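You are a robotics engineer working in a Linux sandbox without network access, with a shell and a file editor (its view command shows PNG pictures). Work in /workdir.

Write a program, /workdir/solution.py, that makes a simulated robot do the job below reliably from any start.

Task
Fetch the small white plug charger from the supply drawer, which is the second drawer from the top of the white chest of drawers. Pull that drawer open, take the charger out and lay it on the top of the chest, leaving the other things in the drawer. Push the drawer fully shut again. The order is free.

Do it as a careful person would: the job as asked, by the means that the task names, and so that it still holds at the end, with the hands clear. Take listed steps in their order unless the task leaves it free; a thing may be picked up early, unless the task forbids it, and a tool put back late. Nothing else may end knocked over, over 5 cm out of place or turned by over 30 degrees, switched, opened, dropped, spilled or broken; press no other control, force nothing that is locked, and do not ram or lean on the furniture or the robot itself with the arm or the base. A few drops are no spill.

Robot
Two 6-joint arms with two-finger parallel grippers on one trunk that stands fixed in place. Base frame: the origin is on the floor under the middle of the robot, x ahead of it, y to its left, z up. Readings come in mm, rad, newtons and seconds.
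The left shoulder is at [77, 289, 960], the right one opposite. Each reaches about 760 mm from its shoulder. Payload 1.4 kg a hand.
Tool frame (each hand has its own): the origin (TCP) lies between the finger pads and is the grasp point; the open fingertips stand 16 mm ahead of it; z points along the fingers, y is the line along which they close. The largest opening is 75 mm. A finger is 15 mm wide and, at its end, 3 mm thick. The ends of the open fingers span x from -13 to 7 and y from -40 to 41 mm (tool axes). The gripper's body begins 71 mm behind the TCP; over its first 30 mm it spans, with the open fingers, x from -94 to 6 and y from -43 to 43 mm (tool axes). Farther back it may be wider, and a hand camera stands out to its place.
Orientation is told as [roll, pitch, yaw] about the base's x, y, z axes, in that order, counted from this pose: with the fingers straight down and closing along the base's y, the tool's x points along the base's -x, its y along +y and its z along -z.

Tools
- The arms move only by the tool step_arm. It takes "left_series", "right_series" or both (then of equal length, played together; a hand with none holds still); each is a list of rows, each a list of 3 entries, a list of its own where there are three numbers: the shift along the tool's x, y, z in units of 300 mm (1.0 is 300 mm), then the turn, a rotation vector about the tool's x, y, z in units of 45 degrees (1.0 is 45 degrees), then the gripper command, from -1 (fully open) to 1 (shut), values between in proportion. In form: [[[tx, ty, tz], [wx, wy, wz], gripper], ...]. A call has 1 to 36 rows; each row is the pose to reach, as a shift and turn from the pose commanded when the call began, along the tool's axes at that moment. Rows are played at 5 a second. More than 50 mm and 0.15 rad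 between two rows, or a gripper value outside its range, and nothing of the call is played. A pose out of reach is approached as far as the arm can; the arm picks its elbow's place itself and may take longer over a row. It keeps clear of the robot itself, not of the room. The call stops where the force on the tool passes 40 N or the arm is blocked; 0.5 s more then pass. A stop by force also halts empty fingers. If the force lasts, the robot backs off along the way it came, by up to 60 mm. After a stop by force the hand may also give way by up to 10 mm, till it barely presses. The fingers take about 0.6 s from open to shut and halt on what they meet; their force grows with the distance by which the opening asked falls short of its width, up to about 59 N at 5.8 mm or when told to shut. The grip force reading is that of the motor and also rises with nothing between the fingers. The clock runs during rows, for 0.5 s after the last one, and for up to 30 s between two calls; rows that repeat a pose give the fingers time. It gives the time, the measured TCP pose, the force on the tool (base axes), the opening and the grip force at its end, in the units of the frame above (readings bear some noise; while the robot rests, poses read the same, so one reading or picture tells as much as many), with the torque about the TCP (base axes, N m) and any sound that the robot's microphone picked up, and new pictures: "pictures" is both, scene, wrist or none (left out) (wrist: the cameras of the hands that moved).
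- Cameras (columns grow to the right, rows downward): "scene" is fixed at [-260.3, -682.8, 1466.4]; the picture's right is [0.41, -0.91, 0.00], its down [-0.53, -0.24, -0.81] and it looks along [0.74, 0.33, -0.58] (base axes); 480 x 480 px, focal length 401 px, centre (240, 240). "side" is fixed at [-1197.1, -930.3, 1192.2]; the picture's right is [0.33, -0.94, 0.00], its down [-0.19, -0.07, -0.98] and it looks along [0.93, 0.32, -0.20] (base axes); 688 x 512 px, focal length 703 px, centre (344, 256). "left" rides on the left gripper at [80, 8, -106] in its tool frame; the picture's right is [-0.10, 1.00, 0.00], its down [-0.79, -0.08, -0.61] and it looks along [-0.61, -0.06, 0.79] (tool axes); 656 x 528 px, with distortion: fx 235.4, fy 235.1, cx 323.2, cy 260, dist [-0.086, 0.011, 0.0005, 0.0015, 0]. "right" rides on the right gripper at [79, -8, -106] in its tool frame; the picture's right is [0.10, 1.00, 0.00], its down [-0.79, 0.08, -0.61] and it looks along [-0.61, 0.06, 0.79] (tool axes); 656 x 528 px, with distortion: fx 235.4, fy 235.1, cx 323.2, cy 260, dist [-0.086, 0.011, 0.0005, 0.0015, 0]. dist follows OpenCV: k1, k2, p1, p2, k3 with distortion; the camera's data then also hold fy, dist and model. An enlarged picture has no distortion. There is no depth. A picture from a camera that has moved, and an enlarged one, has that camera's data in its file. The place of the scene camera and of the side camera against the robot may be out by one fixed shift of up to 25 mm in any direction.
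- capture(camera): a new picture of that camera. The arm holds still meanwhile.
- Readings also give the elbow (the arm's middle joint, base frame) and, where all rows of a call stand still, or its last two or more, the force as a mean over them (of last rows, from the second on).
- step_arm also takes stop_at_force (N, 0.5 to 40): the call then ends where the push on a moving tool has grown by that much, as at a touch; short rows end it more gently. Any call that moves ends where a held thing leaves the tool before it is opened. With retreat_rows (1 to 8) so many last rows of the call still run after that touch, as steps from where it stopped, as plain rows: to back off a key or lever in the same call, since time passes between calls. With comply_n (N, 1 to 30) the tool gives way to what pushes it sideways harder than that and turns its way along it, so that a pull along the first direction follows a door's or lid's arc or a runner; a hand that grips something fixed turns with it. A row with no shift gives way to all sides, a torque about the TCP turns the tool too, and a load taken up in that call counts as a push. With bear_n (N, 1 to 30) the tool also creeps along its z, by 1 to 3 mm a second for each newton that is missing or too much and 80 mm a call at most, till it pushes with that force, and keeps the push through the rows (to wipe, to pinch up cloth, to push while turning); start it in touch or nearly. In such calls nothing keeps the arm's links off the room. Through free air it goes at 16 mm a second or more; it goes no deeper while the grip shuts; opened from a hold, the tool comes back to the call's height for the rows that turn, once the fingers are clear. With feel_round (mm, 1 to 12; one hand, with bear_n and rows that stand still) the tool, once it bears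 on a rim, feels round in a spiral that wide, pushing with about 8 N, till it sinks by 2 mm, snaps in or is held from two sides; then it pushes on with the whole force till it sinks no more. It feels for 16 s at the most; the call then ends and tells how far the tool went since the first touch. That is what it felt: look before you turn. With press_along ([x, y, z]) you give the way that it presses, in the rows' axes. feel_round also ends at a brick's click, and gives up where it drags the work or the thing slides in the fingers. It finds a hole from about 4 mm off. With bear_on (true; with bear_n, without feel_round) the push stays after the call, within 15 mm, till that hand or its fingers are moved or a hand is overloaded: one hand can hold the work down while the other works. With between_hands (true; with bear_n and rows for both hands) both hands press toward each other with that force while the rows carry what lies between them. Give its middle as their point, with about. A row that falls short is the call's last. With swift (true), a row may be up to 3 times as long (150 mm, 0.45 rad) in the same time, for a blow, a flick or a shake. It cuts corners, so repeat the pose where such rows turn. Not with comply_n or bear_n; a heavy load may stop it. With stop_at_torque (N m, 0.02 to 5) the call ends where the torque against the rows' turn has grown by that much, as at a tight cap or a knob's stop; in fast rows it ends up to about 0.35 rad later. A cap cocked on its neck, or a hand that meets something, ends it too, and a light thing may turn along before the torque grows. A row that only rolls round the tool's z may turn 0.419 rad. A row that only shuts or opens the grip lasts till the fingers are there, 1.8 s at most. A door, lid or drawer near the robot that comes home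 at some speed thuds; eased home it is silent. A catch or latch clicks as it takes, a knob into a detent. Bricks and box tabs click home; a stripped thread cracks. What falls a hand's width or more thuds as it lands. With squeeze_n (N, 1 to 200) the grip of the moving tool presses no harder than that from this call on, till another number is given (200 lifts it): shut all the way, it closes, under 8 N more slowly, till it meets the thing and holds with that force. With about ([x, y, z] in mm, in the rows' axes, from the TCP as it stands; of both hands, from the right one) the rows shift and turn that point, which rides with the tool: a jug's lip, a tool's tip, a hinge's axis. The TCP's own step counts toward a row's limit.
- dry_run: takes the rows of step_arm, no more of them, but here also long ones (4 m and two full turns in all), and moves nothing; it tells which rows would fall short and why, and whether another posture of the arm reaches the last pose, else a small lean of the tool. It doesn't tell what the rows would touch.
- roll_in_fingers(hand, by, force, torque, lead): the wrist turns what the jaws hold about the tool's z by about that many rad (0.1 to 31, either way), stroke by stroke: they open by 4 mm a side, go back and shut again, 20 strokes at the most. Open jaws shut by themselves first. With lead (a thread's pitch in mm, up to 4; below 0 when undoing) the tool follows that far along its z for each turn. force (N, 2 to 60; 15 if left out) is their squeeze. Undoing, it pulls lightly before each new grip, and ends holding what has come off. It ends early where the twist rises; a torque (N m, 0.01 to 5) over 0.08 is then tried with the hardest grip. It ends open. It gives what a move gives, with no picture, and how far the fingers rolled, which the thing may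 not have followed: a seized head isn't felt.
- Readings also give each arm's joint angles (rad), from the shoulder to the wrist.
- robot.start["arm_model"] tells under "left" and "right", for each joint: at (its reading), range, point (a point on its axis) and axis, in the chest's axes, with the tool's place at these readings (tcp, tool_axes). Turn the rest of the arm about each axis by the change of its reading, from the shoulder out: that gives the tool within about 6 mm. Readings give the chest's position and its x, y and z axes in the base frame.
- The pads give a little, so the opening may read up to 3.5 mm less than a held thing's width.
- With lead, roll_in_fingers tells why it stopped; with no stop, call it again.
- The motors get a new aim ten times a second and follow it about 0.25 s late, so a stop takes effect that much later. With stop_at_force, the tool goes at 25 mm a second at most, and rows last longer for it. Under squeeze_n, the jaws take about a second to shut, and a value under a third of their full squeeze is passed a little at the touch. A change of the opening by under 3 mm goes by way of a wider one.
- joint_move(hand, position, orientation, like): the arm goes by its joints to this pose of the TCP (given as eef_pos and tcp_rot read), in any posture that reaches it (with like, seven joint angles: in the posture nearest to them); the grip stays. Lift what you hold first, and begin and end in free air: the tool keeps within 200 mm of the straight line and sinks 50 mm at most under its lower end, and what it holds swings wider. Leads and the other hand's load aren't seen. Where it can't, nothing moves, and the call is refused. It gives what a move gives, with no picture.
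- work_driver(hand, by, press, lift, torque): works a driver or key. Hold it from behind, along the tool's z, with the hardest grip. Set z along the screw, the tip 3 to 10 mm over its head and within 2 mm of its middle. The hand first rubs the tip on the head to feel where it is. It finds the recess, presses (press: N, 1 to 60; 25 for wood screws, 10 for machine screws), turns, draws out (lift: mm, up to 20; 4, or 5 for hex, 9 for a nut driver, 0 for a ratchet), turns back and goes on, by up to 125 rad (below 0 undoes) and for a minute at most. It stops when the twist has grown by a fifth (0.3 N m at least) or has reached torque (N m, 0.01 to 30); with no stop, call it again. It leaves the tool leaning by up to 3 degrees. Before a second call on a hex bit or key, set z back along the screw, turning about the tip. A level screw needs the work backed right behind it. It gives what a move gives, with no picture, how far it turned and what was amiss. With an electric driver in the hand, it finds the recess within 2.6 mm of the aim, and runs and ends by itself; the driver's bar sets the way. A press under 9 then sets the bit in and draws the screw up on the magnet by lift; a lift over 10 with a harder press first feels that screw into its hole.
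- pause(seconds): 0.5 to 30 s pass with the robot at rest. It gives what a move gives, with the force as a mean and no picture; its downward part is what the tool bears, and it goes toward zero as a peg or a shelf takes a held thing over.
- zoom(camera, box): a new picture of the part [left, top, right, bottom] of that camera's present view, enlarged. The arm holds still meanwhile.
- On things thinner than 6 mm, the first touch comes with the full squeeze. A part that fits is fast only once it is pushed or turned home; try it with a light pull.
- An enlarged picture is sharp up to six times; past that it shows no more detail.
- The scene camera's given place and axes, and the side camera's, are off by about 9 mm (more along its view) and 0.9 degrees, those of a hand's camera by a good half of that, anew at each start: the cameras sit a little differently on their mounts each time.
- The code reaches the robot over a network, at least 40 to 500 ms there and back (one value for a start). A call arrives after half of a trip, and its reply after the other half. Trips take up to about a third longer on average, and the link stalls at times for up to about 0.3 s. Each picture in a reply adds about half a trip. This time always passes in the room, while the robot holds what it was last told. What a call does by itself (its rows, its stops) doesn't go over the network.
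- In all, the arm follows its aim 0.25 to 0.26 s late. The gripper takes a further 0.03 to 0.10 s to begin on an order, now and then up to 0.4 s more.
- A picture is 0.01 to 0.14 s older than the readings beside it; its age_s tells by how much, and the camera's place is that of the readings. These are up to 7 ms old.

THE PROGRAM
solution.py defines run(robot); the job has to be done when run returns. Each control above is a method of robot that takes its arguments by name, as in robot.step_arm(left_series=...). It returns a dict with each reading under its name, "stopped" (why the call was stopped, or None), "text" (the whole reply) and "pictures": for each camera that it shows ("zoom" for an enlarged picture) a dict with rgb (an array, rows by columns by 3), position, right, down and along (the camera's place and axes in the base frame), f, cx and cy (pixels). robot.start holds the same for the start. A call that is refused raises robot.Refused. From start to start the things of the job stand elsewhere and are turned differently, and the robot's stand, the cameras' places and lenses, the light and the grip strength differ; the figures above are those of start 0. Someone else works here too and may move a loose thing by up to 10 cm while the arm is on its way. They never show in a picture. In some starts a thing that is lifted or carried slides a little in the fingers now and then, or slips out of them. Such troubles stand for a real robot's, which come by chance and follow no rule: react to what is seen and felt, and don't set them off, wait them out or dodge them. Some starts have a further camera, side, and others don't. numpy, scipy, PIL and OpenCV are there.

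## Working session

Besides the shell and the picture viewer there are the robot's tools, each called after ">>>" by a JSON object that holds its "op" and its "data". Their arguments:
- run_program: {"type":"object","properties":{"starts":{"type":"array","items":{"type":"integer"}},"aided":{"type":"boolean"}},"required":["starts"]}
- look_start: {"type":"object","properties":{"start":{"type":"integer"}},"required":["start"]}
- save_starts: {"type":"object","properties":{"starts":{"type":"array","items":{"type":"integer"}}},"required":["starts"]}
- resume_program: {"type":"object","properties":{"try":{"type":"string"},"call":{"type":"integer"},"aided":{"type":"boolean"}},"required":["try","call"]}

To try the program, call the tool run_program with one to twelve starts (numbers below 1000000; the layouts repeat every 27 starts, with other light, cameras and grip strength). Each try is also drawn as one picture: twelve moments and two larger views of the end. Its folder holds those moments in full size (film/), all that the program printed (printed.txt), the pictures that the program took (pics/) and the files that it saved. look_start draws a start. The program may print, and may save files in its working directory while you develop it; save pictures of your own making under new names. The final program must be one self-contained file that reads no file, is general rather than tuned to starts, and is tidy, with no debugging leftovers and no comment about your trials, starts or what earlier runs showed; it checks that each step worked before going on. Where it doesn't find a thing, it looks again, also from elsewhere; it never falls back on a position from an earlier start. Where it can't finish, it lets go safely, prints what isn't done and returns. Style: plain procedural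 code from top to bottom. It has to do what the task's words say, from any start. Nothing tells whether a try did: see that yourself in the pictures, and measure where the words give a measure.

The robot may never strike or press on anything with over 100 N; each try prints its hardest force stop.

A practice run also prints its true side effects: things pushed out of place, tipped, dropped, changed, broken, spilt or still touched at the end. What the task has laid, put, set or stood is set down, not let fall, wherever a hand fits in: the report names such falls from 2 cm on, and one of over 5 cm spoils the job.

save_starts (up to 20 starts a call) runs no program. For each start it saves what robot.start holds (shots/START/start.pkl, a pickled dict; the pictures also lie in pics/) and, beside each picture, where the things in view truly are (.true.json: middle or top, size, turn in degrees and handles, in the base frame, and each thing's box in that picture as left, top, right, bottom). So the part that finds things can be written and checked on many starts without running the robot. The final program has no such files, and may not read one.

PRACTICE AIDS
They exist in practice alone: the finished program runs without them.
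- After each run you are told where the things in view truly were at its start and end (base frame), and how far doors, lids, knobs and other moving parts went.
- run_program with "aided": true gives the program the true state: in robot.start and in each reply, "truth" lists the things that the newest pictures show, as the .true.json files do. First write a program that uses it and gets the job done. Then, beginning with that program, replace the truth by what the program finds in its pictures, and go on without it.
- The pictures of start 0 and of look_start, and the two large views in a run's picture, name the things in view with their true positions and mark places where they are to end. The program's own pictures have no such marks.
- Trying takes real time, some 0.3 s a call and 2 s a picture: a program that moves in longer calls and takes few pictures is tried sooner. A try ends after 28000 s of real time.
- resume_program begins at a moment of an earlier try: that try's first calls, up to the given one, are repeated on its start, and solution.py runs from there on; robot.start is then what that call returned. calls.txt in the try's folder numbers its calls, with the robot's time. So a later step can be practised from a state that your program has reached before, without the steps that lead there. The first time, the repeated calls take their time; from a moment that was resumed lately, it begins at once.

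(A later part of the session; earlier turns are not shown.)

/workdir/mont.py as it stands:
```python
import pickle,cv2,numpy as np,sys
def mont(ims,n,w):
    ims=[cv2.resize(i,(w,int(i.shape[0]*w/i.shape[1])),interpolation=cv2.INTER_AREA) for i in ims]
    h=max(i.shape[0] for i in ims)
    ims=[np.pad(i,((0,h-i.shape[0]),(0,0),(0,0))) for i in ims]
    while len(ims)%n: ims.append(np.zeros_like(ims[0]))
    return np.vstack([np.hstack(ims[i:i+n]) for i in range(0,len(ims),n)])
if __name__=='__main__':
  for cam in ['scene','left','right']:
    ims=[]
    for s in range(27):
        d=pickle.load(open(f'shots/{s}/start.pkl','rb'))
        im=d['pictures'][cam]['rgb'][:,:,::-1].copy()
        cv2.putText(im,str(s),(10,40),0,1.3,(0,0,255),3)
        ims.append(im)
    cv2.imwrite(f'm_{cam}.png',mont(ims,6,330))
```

View /workdir/m_scene.png

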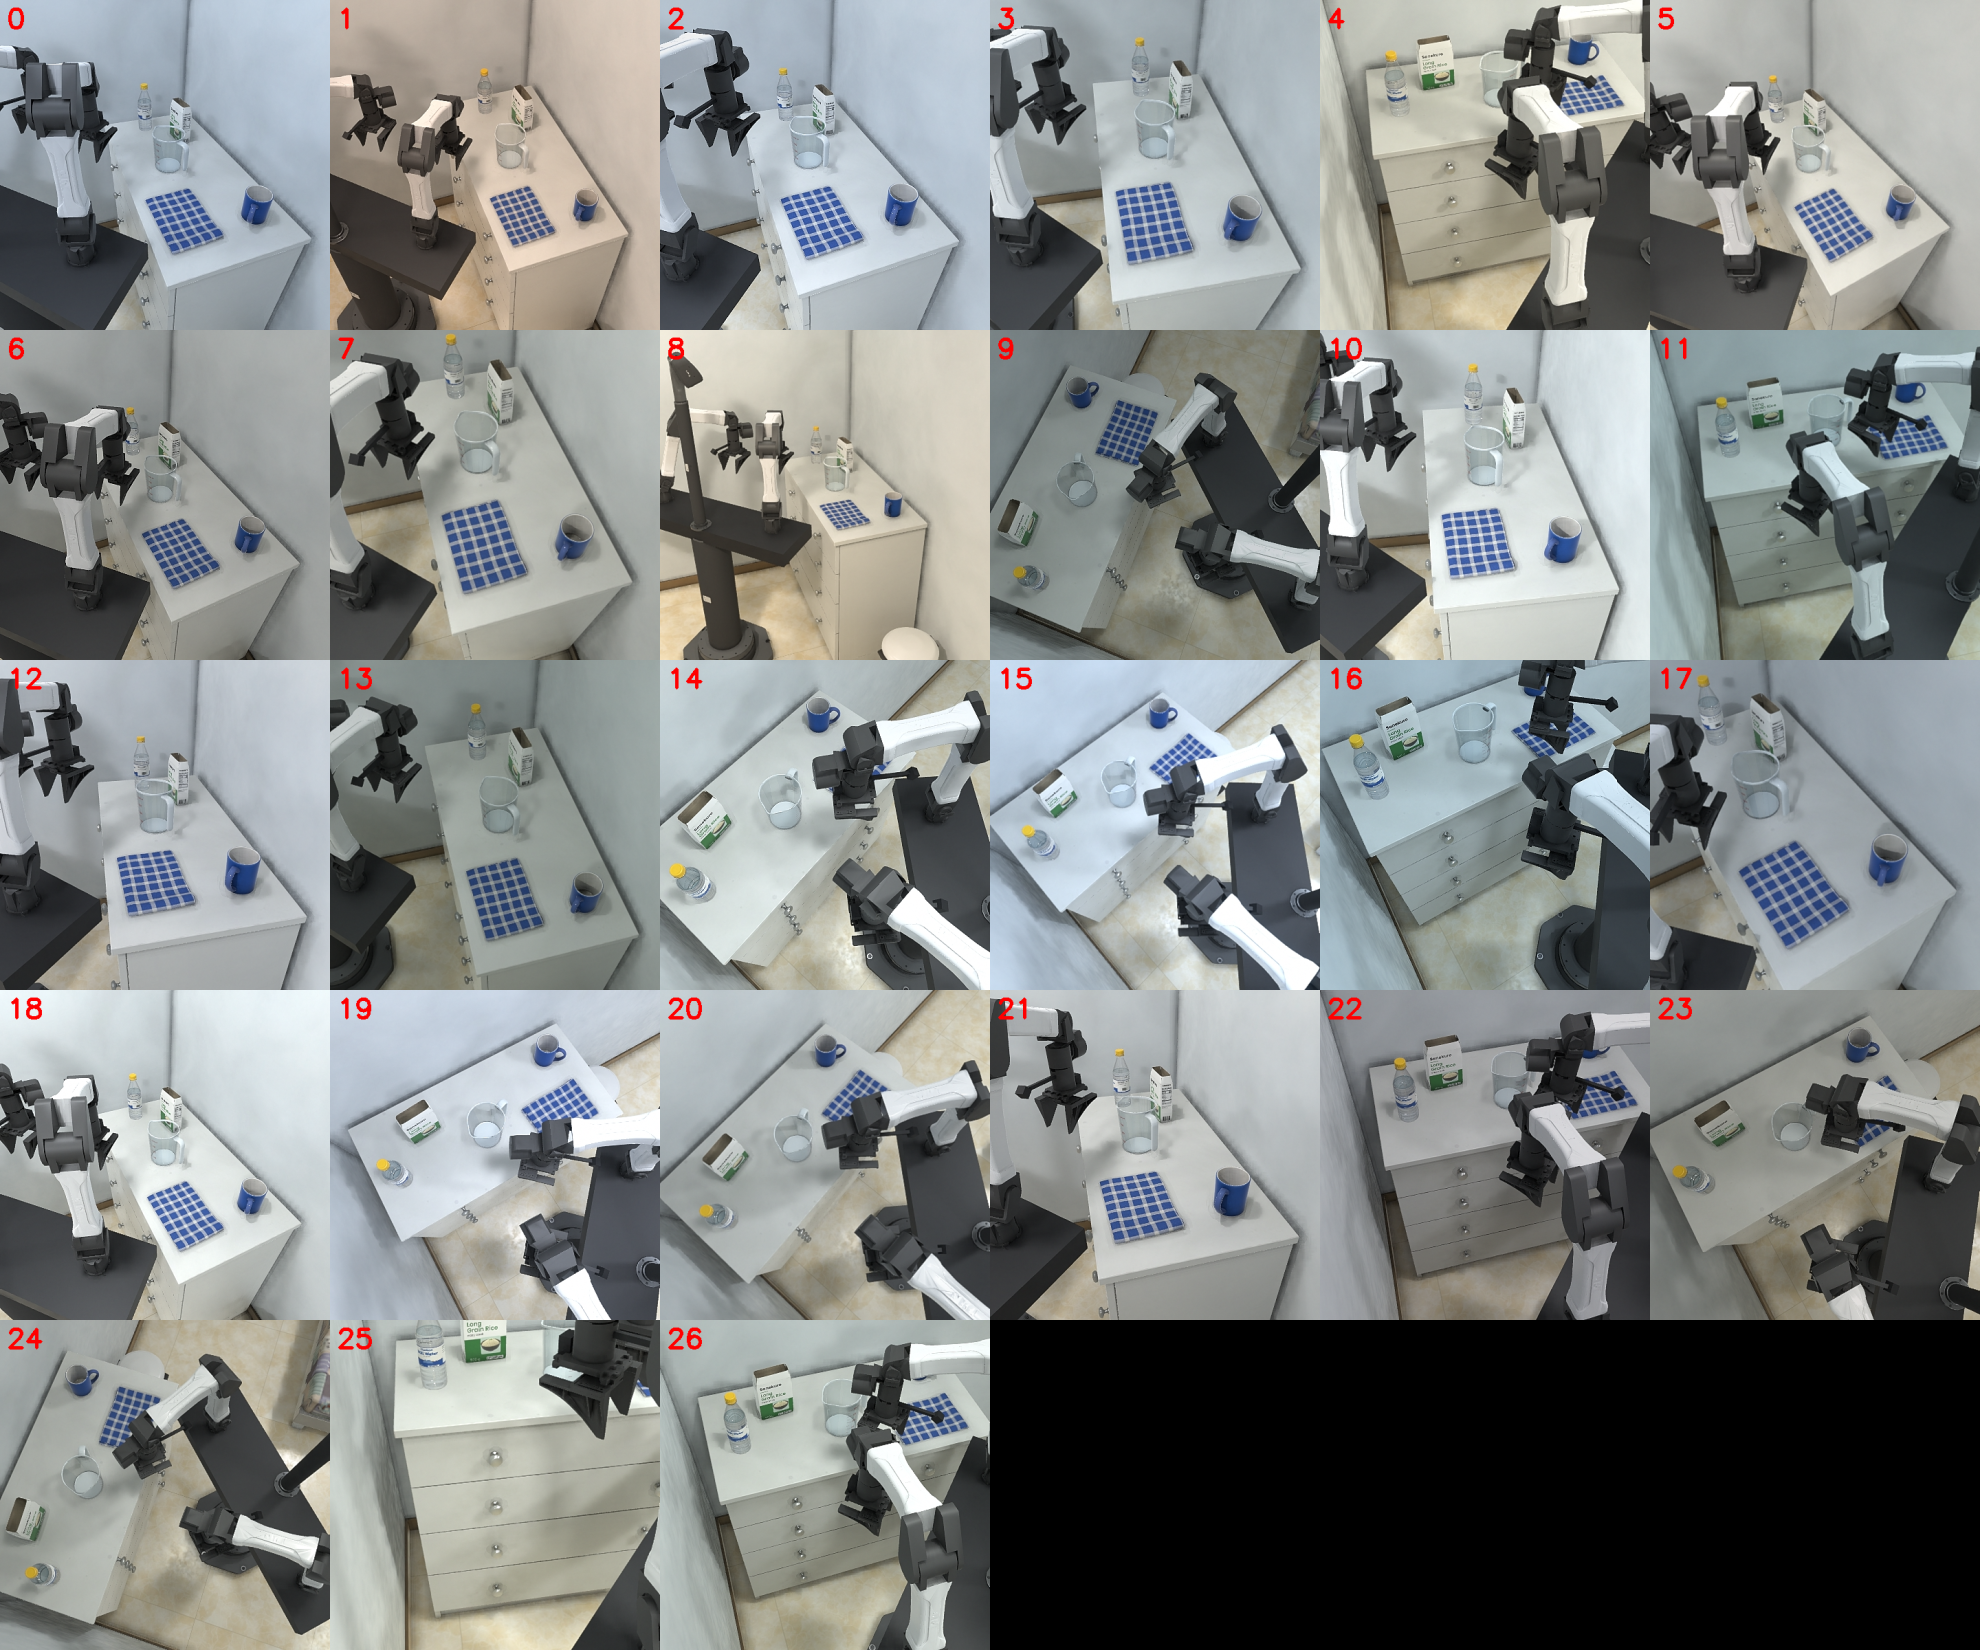

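View /workdir/m_left.png

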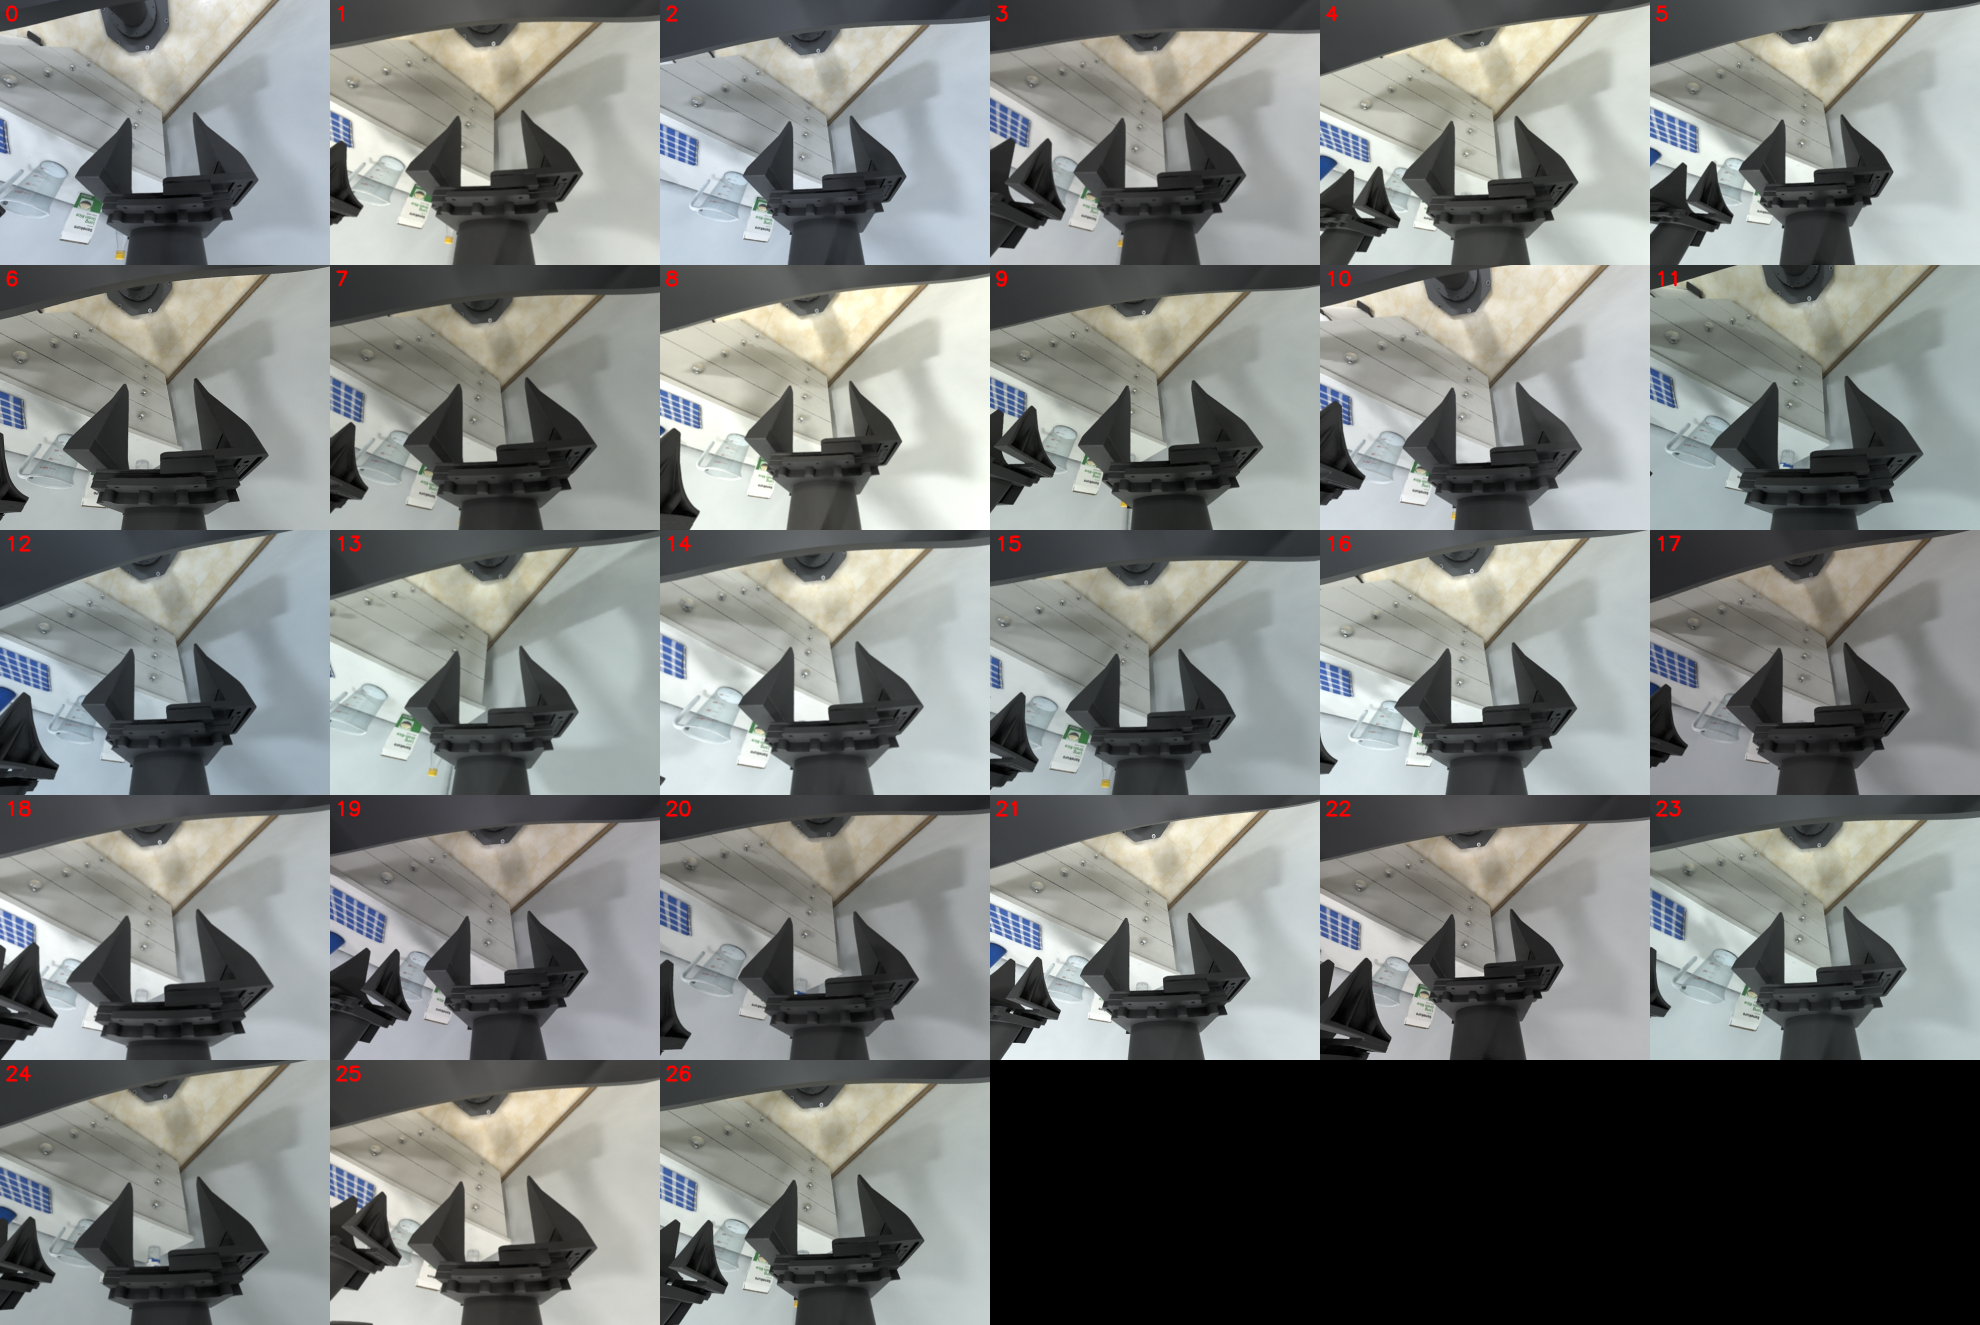

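>>> {"op": "look_start", "data": {"start": 13}}

```text
time_s: 0.0
left_eef_pos: [271.5, -17.8, 982.4]
left_tcp_rot: [-0.011, 0.0, -0.005]
left_wrist_force: [-0.8, -0.2, -1.2]
left_ft_torque: [-0.04, 0.0, 0.01]
left_finger_gap: 75.0
left_grip_force: 0.0
left_joint angles: [0.892, 0.545, 0.0, 1.121, 1.47, 1.564, 0.887]
left_elbow: [155.5, 177.9, 1183.0]
right_eef_pos: [264.5, -292.6, 1033.7]
right_tcp_rot: [0.007, -0.005, 0.0]
right_wrist_force: [0.6, 0.0, -1.3]
right_ft_torque: [-0.01, -0.01, 0.02]
right_finger_gap: 75.1
right_grip_force: 0.0
right_joint angles: [0.026, -0.075, 0.0, 1.682, 1.529, 1.566, 0.026]
right_elbow: [60.3, -300.5, 1223.9]
chest position: [0.0, 0.3, 960.1]
chest axes: [[1.0, -0.0002, 0.0], [0.0002, 1.0, 0.0], [0.0, 0.0, 1.0]]
pictures: runs/003_start13/pics/000_scene.png, runs/003_start13/pics/000_right.png, runs/003_start13/pics/000_left.png, runs/003_start13/pics/000_side.png
```

```bash
cd /workdir; cat > k0.py <<'E'
import pickle,numpy as np
from scipy.spatial.transform import Rotation as Rot
np.set_printoptions(precision=3,suppress=True,linewidth=150)
def fk(m,q):
    R=np.eye(3);t=np.zeros(3);pts=[];ax=[]
    for i in range(7):
        a=np.array(m['axis'][i]);p=np.array(m['point'][i])
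        pts.append(R@p+t);ax.append(R@a)
        if not a.any(): continue
        r=Rot.from_rotvec(a/np.linalg.norm(a)*(q[i]-m['at'][i])).as_matrix()
        t=t+R@(p-r@p);R=R@r
    return np.array(pts),np.array(ax),R@np.array(m['tcp'])+t,R@np.array(m['tool_axes']).T
for s in [0,13]:
  d=pickle.load(open(f'shots/{s}/start.pkl','rb'))
  for h in ['left','right']:
    m=d['arm_model'][h]
    for q in ([0,0,0,0,0,np.pi/2,0],):
        p,a,t,R=fk(m,q)
        print(s,h,q);print(np.c_[p,a]);print(t);print(R)
import json
for s in range(40):
    d=pickle.load(open(f'shots/{s}/start.pkl','rb'))
    print(s,[(c,p['rgb'].shape[:2],p['f']) for c,p in d['pictures'].items()], d['pictures']['left']['dist'][:2],d['pictures']['left']['cx'],d['pictures']['left']['cy'])
E
python3 k0.py
```

```text
0 left [0, 0, 0, 0, 0, 1.5707963267948966, 0]
[[ 60.    300.    -40.9     0.      0.     -1.   ]
 [ 79.997 299.954   0.      0.      1.      0.   ]
 [ 79.997 299.954   0.      0.      0.      0.   ]
 [ 80.067 299.958 264.037   0.      1.      0.   ]
 [ 20.142 299.959 509.055   0.      1.      0.   ]
 [-19.26  299.979 583.065  -1.      0.      0.   ]
 [ 20.24  300.046 618.36   -0.     -0.     -1.   ]]
[ 64.251 299.995 749.294]
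[[ 1.  0.  0.]
 [ 0.  1.  0.]
 [-0. -0.  1.]]
0 right [0, 0, 0, 0, 0, 1.5707963267948966, 0]
[[  60.    -300.     -40.9      0.       0.       1.   ]
 [  80.037 -299.957    0.      -0.       1.       0.   ]
 [  80.037 -299.957    0.       0.       0.       0.   ]
 [  80.047 -299.988  264.005   -0.       1.      -0.   ]
 [  20.065 -300.028  508.968   -0.       1.      -0.   ]
 [ -19.439 -299.985  582.961    1.       0.      -0.   ]
 [  20.09  -300.047  618.268    0.      -0.       1.   ]]
[  64.115 -300.013  749.262]
[[ 1. -0.  0.]
 [ 0.  1. -0.]
 [-0.  0.  1.]]
13 left [0, 0, 0, 0, 0, 1.5707963267948966, 0]
[[ 60.    300.    -40.9     0.      0.     -1.   ]
 [ 79.99  299.932   0.     -0.      1.      0.   ]
 [ 79.99  299.932   0.      0.      0.      0.   ]
 [ 80.03  299.96  264.065  -0.      1.      0.   ]
 [ 20.096 299.943 509.062  -0.      1.      0.   ]
 [-19.378 300.021 583.061  -1.     -0.      0.   ]
 [ 20.184 299.959 618.366  -0.     -0.     -1.   ]]
[ 64.17  299.939 749.375]
[[ 1. -0.  0.]
 [ 0.  1.  0.]
 [-0. -0.  1.]]
13 right [0, 0, 0, 0, 0, 1.5707963267948966, 0]
[[  60.    -300.     -40.9      0.       0.       1.   ]
 [  80.006 -300.017    0.       0.       1.       0.   ]
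 [  80.006 -300.017    0.       0.       0.       0.   ]
 [  79.967 -300.011  264.029    0.       1.      -0.   ]
 [  20.006 -299.984  509.07     0.       1.      -0.   ]
 [ -19.459 -300.01   583.057    1.      -0.       0.   ]
 [  20.016 -300.006  618.372   -0.       0.       1.   ]]
[  64.013 -300.002  749.376]
[[ 1. -0. -0.]
 [ 0.  1.  0.]
 [ 0. -0.  1.]]
0 [('scene', (480, 480), 401.3), ('right', (528, 656), 235.4), ('left', (528, 656), 235.4), ('side', (512, 688), 703.4)] [-0.086  0.011] 323.2 260.0
1 [('scene', (480, 480), 659.4), ('right', (528, 656), 235.4), ('left', (528, 656), 235.4), ('side', (512, 688), 703.4)] [-0.086  0.011] 323.2 260.0
2 [('scene', (480, 480), 444.8), ('right', (528, 656), 235.4), ('left', (528, 656), 235.4), ('side', (512, 688), 608.5)] [-0.086  0.011] 323.2 260.0
3 [('scene', (480, 480), 478.5), ('right', (528, 656), 235.4), ('left', (528, 656), 235.4), ('side', (512, 688), 703.4)] [-0.086  0.011] 323.2 260.0
4 [('scene', (480, 480), 659.4), ('right', (528, 656), 235.4), ('left', (528, 656), 235.4), ('side', (512, 688), 624.5)] [-0.086  0.011] 323.2 260.0
5 [('scene', (480, 480), 404.5), ('right', (528, 656), 235.4), ('left', (528, 656), 235.4), ('side', (512, 688), 651.8)] [-0.086  0.011] 323.2 260.0
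6 [('scene', (480, 480), 413.5), ('right', (528, 656), 235.4), ('left', (528, 656), 235.4), ('side', (512, 688), 505.2)] [-0.086  0.011] 323.2 260.0
7 [('scene', (480, 480), 504.4), ('right', (528, 656), 235.4), ('left', (528, 656), 235.4), ('side', (512, 688), 703.4)] [-0.086  0.011] 323.2 260.0
8 [('scene', (480, 480), 659.4), ('right', (528, 656), 235.4), ('left', (528, 656), 235.4), ('side', (512, 688), 703.4)] [-0.086  0.011] 323.2 260.0
9 [('scene', (480, 480), 580.7), ('right', (528, 656), 235.4), ('left', (528, 656), 235.4), ('side', (512, 688), 639.2)] [-0.086  0.011] 323.2 260.0
10 [('scene', (480, 480), 659.4), ('right', (528, 656), 235.4), ('left', (528, 656), 235.4), ('side', (512, 688), 703.4)] [-0.086  0.011] 323.2 260.0
11 [('scene', (480, 480), 659.4), ('right', (528, 656), 235.4), ('left', (528, 656), 235.4), ('side', (512, 688), 703.4)] [-0.086  0.011] 323.2 260.0
12 [('scene', (480, 480), 466.6), ('right', (528, 656), 235.4), ('left', (528, 656), 235.4), ('side', (512, 688), 703.4)] [-0.086  0.011] 323.2 260.0
13 [('scene', (480, 480), 635.2), ('right', (528, 656), 235.4), ('left', (528, 656), 235.4), ('side', (512, 688), 553.8)] [-0.086  0.011] 323.2 260.0
14 [('scene', (480, 480), 493.0), ('right', (528, 656), 235.4), ('left', (528, 656), 235.4), ('side', (512, 688), 703.4)] [-0.086  0.011] 323.2 260.0
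15 [('scene', (480, 480), 428.8), ('right', (528, 656), 235.4), ('left', (528, 656), 235.4), ('side', (512, 688), 703.4)] [-0.086  0.011] 323.2 260.0
16 [('scene', (480, 480), 493.1), ('right', (528, 656), 235.4), ('left', (528, 656), 235.4), ('side', (512, 688), 703.4)] [-0.086  0.011] 323.2 260.0
17 [('scene', (480, 480), 565.2), ('right', (528, 656), 235.4), ('left', (528, 656), 235.4), ('side', (512, 688), 703.4)] [-0.086  0.011] 323.2 260.0
18 [('scene', (480, 480), 390.8), ('right', (528, 656), 235.4), ('left', (528, 656), 235.4), ('side', (512, 688), 703.4)] [-0.086  0.011] 323.2 260.0
19 [('scene', (480, 480), 443.7), ('right', (528, 656), 235.4), ('left', (528, 656), 235.4)] [-0.086  0.011] 323.2 260.0
20 [('scene', (480, 480), 456.1), ('right', (528, 656), 235.4), ('left', (528, 656), 235.4), ('side', (512, 688), 703.4)] [-0.086  0.011] 323.2 260.0
21 [('scene', (480, 480), 491.4), ('right', (528, 656), 235.4), ('left', (528, 656), 235.4), ('side', (512, 688), 703.4)] [-0.086  0.011] 323.2 260.0
22 [('scene', (480, 480), 659.4), ('right', (528, 656), 235.4), ('left', (528, 656), 235.4), ('side', (512, 688), 631.6)] [-0.086  0.011] 323.2 260.0
23 [('scene', (480, 480), 466.5), ('right', (528, 656), 235.4), ('left', (528, 656), 235.4), ('side', (512, 688), 703.4)] [-0.086  0.011] 323.2 260.0
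24 [('scene', (480, 480), 584.6), ('right', (528, 656), 235.4), ('left', (528, 656), 235.4), ('side', (512, 688), 703.4)] [-0.086  0.011] 323.2 260.0
25 [('scene', (480, 480), 659.4), ('right', (528, 656), 235.4), ('left', (528, 656), 235.4), ('side', (512, 688), 674.4)] [-0.086  0.011] 323.2 260.0
26 [('scene', (480, 480), 659.4), ('right', (528, 656), 235.4), ('left', (528, 656), 235.4), ('side', (512, 688), 610.4)] [-0.086  0.011] 323.2 260.0
27 [('scene', (480, 480), 560.1), ('right', (528, 656), 235.4), ('left', (528, 656), 235.4), ('side', (512, 688), 587.7)] [-0.086  0.011] 323.2 260.0
28 [('scene', (480, 480), 475.6), ('right', (528, 656), 235.4), ('left', (528, 656), 235.4), ('side', (512, 688), 703.4)] [-0.086  0.011] 323.2 260.0
29 [('scene', (480, 480), 458.2), ('right', (528, 656), 235.4), ('left', (528, 656), 235.4), ('side', (512, 688), 558.3)] [-0.086  0.011] 323.2 260.0
30 [('scene', (480, 480), 569.8), ('right', (528, 656), 235.4), ('left', (528, 656), 235.4), ('side', (512, 688), 609.4)] [-0.086  0.011] 323.2 260.0
31 [('scene', (480, 480), 659.4), ('right', (528, 656), 235.4), ('left', (528, 656), 235.4), ('side', (512, 688), 488.2)] [-0.086  0.011] 323.2 260.0
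32 [('scene', (480, 480), 570.7), ('right', (528, 656), 235.4), ('left', (528, 656), 235.4), ('side', (512, 688), 703.4)] [-0.086  0.011] 323.2 260.0
33 [('scene', (480, 480), 501.4), ('right', (528, 656), 235.4), ('left', (528, 656), 235.4), ('side', (512, 688), 703.4)] [-0.086  0.011] 323.2 260.0
34 [('scene', (480, 480), 446.5), ('right', (528, 656), 235.4), ('left', (528, 656), 235.4), ('side', (512, 688), 703.4)] [-0.086  0.011] 323.2 260.0
35 [('scene', (480, 480), 640.9), ('right', (528, 656), 235.4), ('left', (528, 656), 235.4), ('side', (512, 688), 703.4)] [-0.086  0.011] 323.2 260.0
36 [('scene', (480, 480), 495.7), ('right', (528, 656), 235.4), ('left', (528, 656), 235.4), ('side', (512, 688), 703.4)] [-0.086  0.011] 323.2 260.0
37 [('scene', (480, 480), 477.8), ('right', (528, 656), 235.4), ('left', (528, 656), 235.4), ('side', (512, 688), 703.4)] [-0.086  0.011] 323.2 260.0
38 [('scene', (480, 480), 659.4), ('right', (528, 656), 235.4), ('left', (528, 656), 235.4), ('side', (512, 688), 477.1)] [-0.086  0.011] 323.2 260.0
39 [('scene', (480, 480), 659.4), ('right', (528, 656), 235.4), ('left', (528, 656), 235.4), ('side', (512, 688), 703.4)] [-0.086  0.011] 323.2 260.0
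```

```bash
cd /workdir; python3 -c "
import pickle,cv2,numpy as np
from mont import mont
ims=[]
for s in [0,1,4,8,13,9]:
    d=pickle.load(open(f'shots/{s}/start.pkl','rb'))
    ims.append(d['pictures']['side']['rgb'][:,:,::-1].copy())
cv2.imwrite('m.png',mont(ims,3,640))
"
```

```text
(no output)
```

View /workdir/m.png

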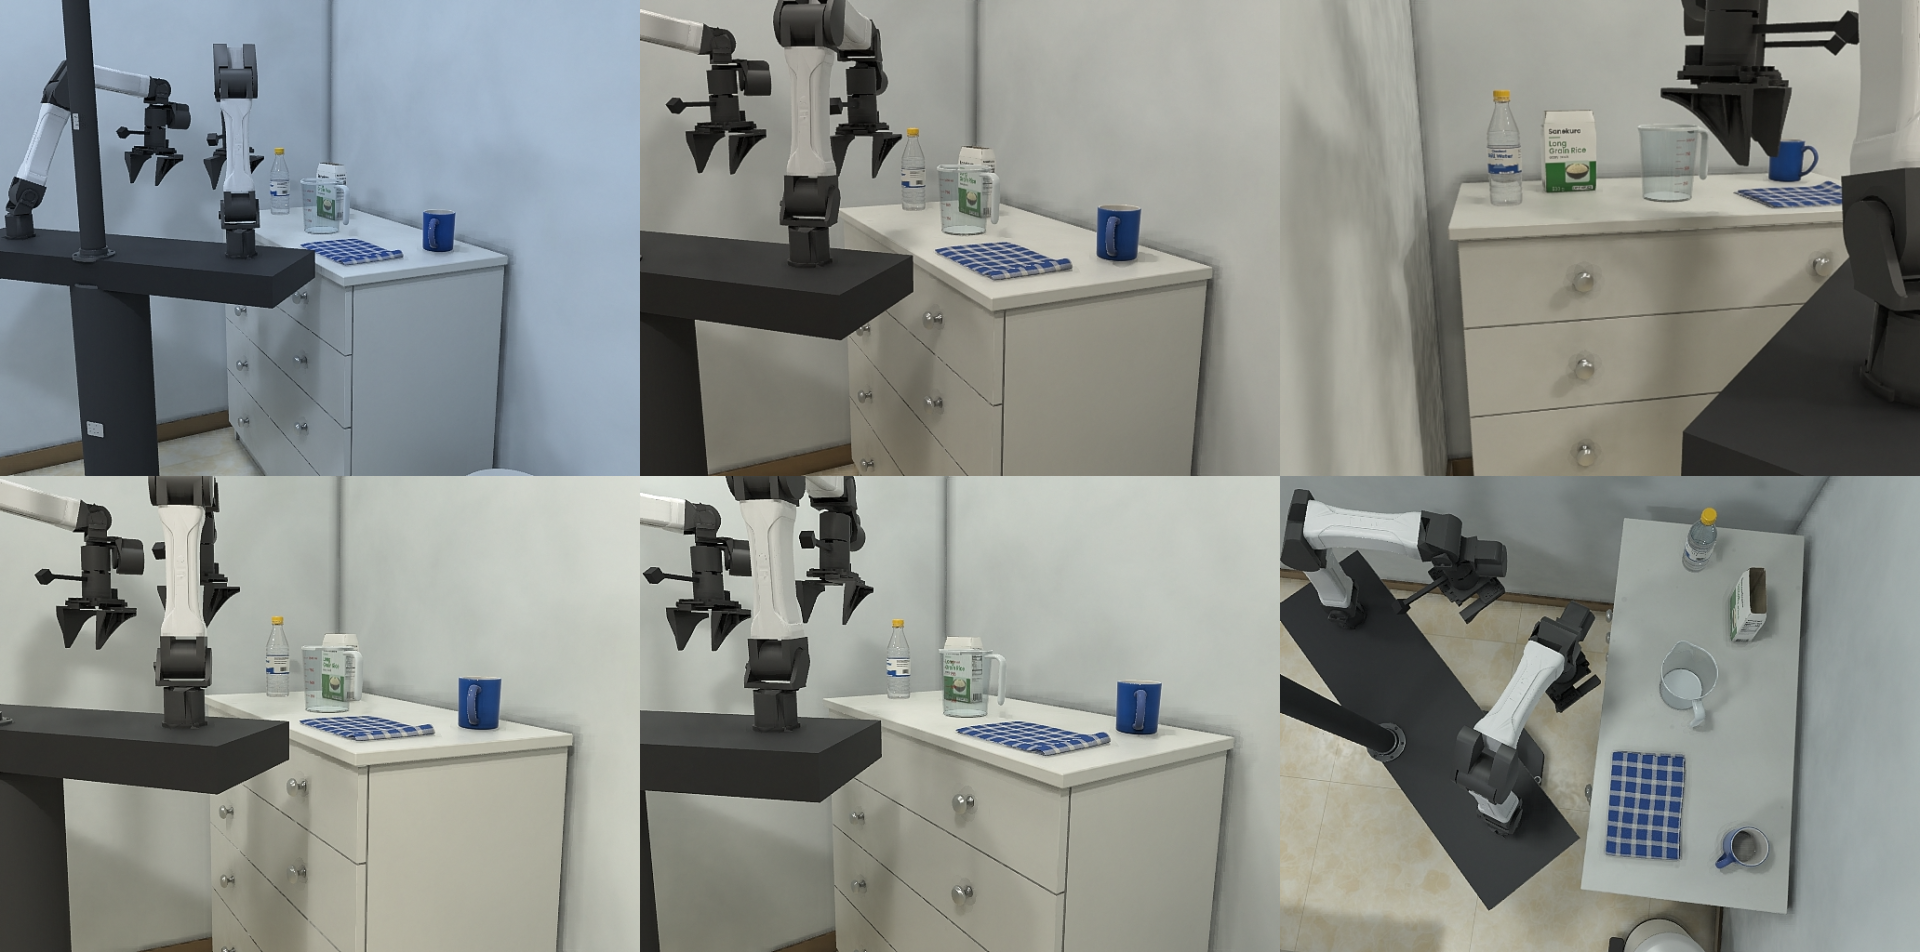

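```bash
cd /workdir; cat > g0.py <<'E'
import pickle,numpy as np,cv2
np.set_printoptions(precision=1,suppress=True,linewidth=150)
def P(s,c): return pickle.load(open(f'shots/{s}/start.pkl','rb'))['pictures'][c]
def ray(p,u,v):
    if 'dist' in p:
        K=np.array([[p['f'],0,p['cx']],[0,p['fy'],p['cy']],[0,0,1]])
        x,y=cv2.undistortPoints(np.array([[[u,v]]],float),K,p['dist']).ravel()
    else: x,y=(u-p['cx'])/p['f'],(v-p['cy'])/p['f']
    d=p['right']*x+p['down']*y+p['along'];return p['position'],d/np.linalg.norm(d)
def atz(p,u,v,z):
    o,d=ray(p,u,v);return o+d*(z-o[2])/d[2]
def tri(rs):
    A=sum(np.eye(3)-np.outer(d,d) for o,d in rs);b=sum((np.eye(3)-np.outer(d,d))@o for o,d in rs);return np.linalg.solve(A,b)
if __name__=='__main__':
    k=688/640
    p9=P(9,'side');p0=P(0,'side');p1=P(1,'side');p8=P(8,'side');p13=P(13,'side')
    print('front right top',tri([ray(p9,299*k,361*k),ray(p0,315*k,251*k),ray(p1,273*k,256*k),ray(p8,288*k,245*k),ray(p13,242*k,246*k)]))
    print('back right top',tri([ray(p9,209*k,434*k),ray(p0,274*k,275*k),ray(p1,200*k,293*k),ray(p8,215*k,277*k),ray(p13,180*k,282*k)]))
    for u,v in [(299,361),(209,434),(73,75),(0,130)]: print(atz(p9,u*k,v*k,893))
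    for p,u,v in [(p0,315,279),(p1,273,293),(p8,288,282)]:
        o,d=ray(p,u*k,v*k); t=(np.array([160,-420])-o[:2])@d[:2]/(d[:2]@d[:2]); print('bottom',o+t*d)
    for u in (84,158):
        o,d=ray(p0,u*k,440*k); t=(0-o[:2])@d[:2]/(d[:2]@d[:2]); print('column',o+t*d)
    p=P(0,'left')
    for u,v in [(330,228),(545,0)]:
        q=atz(p,u,v,0);print('wall',q,(q[0]+q[1])*.7071)
    p=P(0,'right')
    for u,v in [(372,215),(610,65)]:
        q=atz(p,u,v,0);print('wall',q,(q[0]+q[1])*.7071)
E
python3 g0.py
```

```text
front right top [ 164.9 -439.6  864. ]
back right top [ -75.7 -439.7  862.8]
[ 165.5 -440.   893. ]
[ -69.1 -441.9  893. ]
[151. 404. 893.]
[-55.4 391.9 893. ]
bottom [ 168.  -442.4  799.3]
bottom [ 166.5 -434.2  798.8]
bottom [ 167.1 -437.1  797.3]
column [-48.6  56.6 419.5]
column [ 52.7 -77.2 391.2]
wall [877.  75.   0.] 673.1220303628766
wall [ 36.6 880.5   0. ] 648.4559237045321
wall [735.8 140.6   0. ] 619.7417191835945
wall [-23.7 948.7   0. ] 654.088947074922
```

```bash
mkdir -p /workdir/dev && cd /workdir/dev && cat > base0.py <<'E'
import numpy as np, cv2, pickle, json
from scipy.spatial.transform import Rotation as Rot
np.set_printoptions(precision=3,suppress=True,linewidth=170)
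R0=np.diag([-1.,1.,-1.])
def pose_of(r,h):
    return np.array(r[h+'_eef_pos'],float), Rot.from_euler('xyz',r[h+'_tcp_rot']).as_matrix()@R0
def rz(a): return Rot.from_rotvec([0,0,a]).as_matrix()
def ry(a): return Rot.from_rotvec([0,a,0]).as_matrix()
def rx(a): return Rot.from_rotvec([a,0,0]).as_matrix()
def ori(yaw,pitch,roll=0):
    return rz(np.radians(yaw))@ry(-np.radians(pitch))@R0@rz(np.radians(roll))
S={}
def init(robot):
    S['robot']=robot; S['r']=robot.start; S['n']=0
    for h in ('left','right'): S[h]=pose_of(robot.start,h); S[h+'g']=-1
def go(h,p=None,R=None,g=None,step=40,hold=0,**kw):
    p0,Rc=S[h]
    p=p0 if p is None else np.array(p,float); R=Rc if R is None else R
    g=S[h+'g'] if g is None else g
    d=Rc.T@(p-p0); w=Rot.from_matrix(Rc.T@R).as_rotvec()
    n=int(max(1,np.ceil(np.linalg.norm(d)/step),np.ceil(np.linalg.norm(w)/0.12)))
    rows=[[list(d*k/n/300),list(w*k/n/(np.pi/4)),g] for k in range(1,n+1)]
    rows+=[rows[-1]]*hold
    r=S['robot'].step_arm(**{h+'_series':rows},**kw)
    S[h]=(p,R);S[h+'g']=g;S['r']=r
    pm,Rm=pose_of(r,h)
    print(h,'t',r['time_s'],'cmd',p.round(1),'err',(pm-p).round(1),'rot',np.degrees(Rot.from_matrix(Rm@R.T).as_rotvec()).round(1),'F',r[h+'_wrist_force'],'gap',r[h+'_finger_gap'],'q',r[h+'_joint angles'],r['stopped'])
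    return r
def keep(name,r):
    pickle.dump(r,open(name+'.pkl','wb'))
def proj(p,X):
    X=np.atleast_2d(X)-p['position']
    c=np.c_[X@p['right'],X@p['down'],X@p['along']]
    if 'dist' in p:
        K=np.array([[p['f'],0,p['cx']],[0,p['fy'],p['cy']],[0,0,1]])
        return cv2.projectPoints(c,np.zeros(3),np.zeros(3),K,np.array(p['dist']))[0][:,0]
    return c[:,:2]/c[:,2:]*p['f']+[p['cx'],p['cy']]
E
cat > e1.py <<'E'
def run(robot):
    init(robot)
    side=robot.start['pictures']['side']
    go('right',[250,-420,1050],ori(-30,0))
    for i,(yaw,g) in enumerate([(-53,-1),(37,-1),(37,1),(-53,1)]):
        r=go('left',[400,230,1000],ori(yaw,0),g=g,hold=3)
        if i==0: print(r['text']); print(r.keys())
        u,v=proj(side,[400,230,1100])[0]
        z=robot.zoom(camera='side',box=[int(u-70),int(v-70),int(u+70),int(v+70)])
        if i==0: print(z['text']); print(z.keys(), z['pictures']['zoom']['rgb'].shape)
        z.update({k:v for k,v in r.items() if k.startswith('left')})
        keep(f'g{i}',z)
    go('left',[300,150,900],ori(-40,30),g=-1,pictures='wrist')
    r=go('left',[330,150,750],ori(-40,45),pictures='both'); keep('v1',r)
    kn=np.array([566,-33,547.]); n=np.array([-1,1,0])/2**.5
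    R=ori(-38,55)
    r=go('left',kn-R[:,2]*150,R,pictures='wrist'); keep('v2',r)
    r=go('left',kn-R[:,2]*70,R,pictures='wrist'); keep('v3',r)
    z=robot.zoom(camera='left',box=[228,150,428,350]); keep('v4',z)
    print(z['text'])
    print(r['truth'])
E
cat base0.py e1.py > ../solution.py
```

```text
(no output)
```

>>> {"op": "run_program", "data": {"starts": [0], "aided": true}}

```text
start 0: the program ran to its end; ended at 21 s after 14 calls; force stops 0; side effects: none; picture: runs/004_start0/film.png
truly, at the start (base frame, mm): second white chest drawer middle [526.0, -314.0, 527.0], slid to 0.0 (shut 0.0, open 343.0); white chest top top [573.0, -361.0, 820.0], turned -135.0 degrees; measuring jug middle [551.0, -325.0, 892.0], turned -115.0 degrees; tea towel middle [327.0, -467.0, 823.0], its own corners [[465.0, -437.0, 821.0], [461.0, -431.0, 823.0], [456.0, -438.0, 824.0], [457.0, -442.0, 825.0]], 27% lying open; top white chest drawer middle [527.0, -315.0, 696.0], slid to 0.0 (shut 0.0, open 343.0)
truly, at the end (base frame, mm): second white chest drawer middle [526.0, -314.0, 527.0], slid to 0.0 (shut 0.0, open 343.0); white chest top top [573.0, -361.0, 820.0], turned -135.0 degrees; tea towel middle [327.0, -467.0, 823.0], its own corners [[465.0, -437.0, 821.0], [461.0, -431.0, 823.0], [456.0, -438.0, 824.0], [457.0, -442.0, 825.0]], 27% lying open; measuring jug middle [551.0, -325.0, 892.0], turned -115.0 degrees; top white chest drawer middle [527.0, -315.0, 696.0], slid to 0.0 (shut 0.0, open 343.0); mug middle [410.0, -665.0, 867.0], turned 175.0 degrees; third white chest drawer middle [526.0, -314.0, 345.0], slid to 0.0 (shut 0.0, open 343.0); water bottle middle [792.0, -85.0, 926.0], turned -155.0 degrees
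truly, parts that move: second white chest drawer slides from 0 (shut) to 343 (open) mm: 0 at the start, 0 to 0 on the way, 0 at the end; top white chest drawer slides from 0 (shut) to 343 (open) mm: 0 at the start, 0 to 0 on the way, 0 at the end; third white chest drawer slides from 0 (shut) to 343 (open) mm: 0 at the start, 0 to 0 on the way, 0 at the end
] F [1.1, -0.6, -0.7] gap 0.1 q [0.115, 0.433, 0.0, 1.232, 1.459, 1.571, 0.757] None
left t 14.6 cmd [ 400.  230. 1000.] err [10.3 -1.9 -4.2] rot [-0.5 -1.6  0.3] F [4.4, -1.3, 1.2] gap 0.1 q [0.276, 0.454, 0.0, 1.201, 1.459, 1.569, -0.644] None
left t 16.3 cmd [300. 150. 900.] err [0.6 1.6 1.6] rot [ 0.2  0.4 -0.2] F [5.4, -0.3, 1.8] gap 75.0 q [0.525, -0.204, 0.0, 2.363, 0.473, 1.484, -0.152] None
left t 17.7 cmd [330. 150. 750.] err [ 2.  -2.4  2.5] rot [-0.4 -1.   0.4] F [-0.3, -1.6, 0.4] gap 75.0 q [0.443, 0.426, 0.0, 2.784, -0.857, 1.395, -0.178] None
left t 19.5 cmd [469.2  42.6 633. ] err [ 2.8 -1.   3.4] rot [-0.3 -0.6 -0.2] F [-2.7, 2.1, 1.2] gap 75.0 q [0.529, 1.199, 0.0, 1.993, -1.019, 1.459, -0.08] None
left t 20.6 cmd [520.8   2.3 587.2] err [1.3 0.7 6.1] rot [-0.3 -0.6 -0.2] F [-5.2, 3.5, 6.4] gap 75.0 q [0.546, 1.422, 0.0, 1.573, -0.824, 1.471, -0.07] None
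2.55 times; it has an f, cx and cy of its own
[{'name': 'second white chest drawer', 'centre': [526.0, -314.0, 527.0], 'handles': [[566.0, -33.0, 547.0], [245.0, -354.0, 547.0]], 'moves': 'slides', 'axis': [-0.71, 0.71, 0.0], 'now': 0.0, 'shut_open': [0.0, 343.0]}, {'name': 'white chest top', 'top': [573.0, -361.0, 820.0], 'size': [888.0, 438.0], 'yaw': -135.0}, {'name': 'tea towel', 'centre': [327.0, -467.0, 823.0], 'corners': [[345.0, -328.0, 821.0], [185.0, -496.0, 821.0], [304.0, -605.0, 821.0], [465.0, -437.0, 821.0]], 'top_z': 836.0, 'own_corners': [[465.0, -437.0, 821.0], [461.0, -431.0, 823.0], [456.0, -438.0, 824.0], [457.0, -442.0, 825.0]], 'lies_open': 0.27}, {'name': 'measuring jug', 'centre': [551.0, -325.0, 892.0], 'size': [173.0, 120.0, 145.0], 'yaw': -115.0, 'tilt': 0, 'foot_top_z': [820.0, 965.0], 'handles': [[517.0, -398.0, 900.0]]}, {'name': 'top white chest drawer', 'centre': [527.0, -315.0, 696.0], 'handles': [[566.0, -33.0, 715.0], [245.0, -354.0, 715.0]], 'moves': 'slides', 'axis': [-0.71, 0.71, 0.0], 'now': 0.0, 'shut_open': [0.0, 343.0]}, {'name': 'mug', 'centre': [410.0, -665.0, 867.0], 'size': [116.0, 78.0, 95.0], 'yaw': 175.0, 'tilt': 0, 'foot_top_z': [820.0, 915.0], 'handles': [[357.0, -660.0, 875.0]]}, {'name': 'third white chest drawer', 'centre': [526.0, -314.0, 345.0], 'handles': [[566.0, -33.0, 366.0], [245.0, -354.0, 366.0]], 'moves': 'slides', 'axis': [-0.71, 0.71, 0.0], 'now': 0.0, 'shut_open': [0.0, 343.0]}, {'name': 'water bottle', 'centre': [792.0, -85.0, 926.0], 'size': [64.0, 64.0, 213.0], 'yaw': -155.0, 'tilt': 0, 'foot_top_z': [820.0, 1033.0]}]
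```

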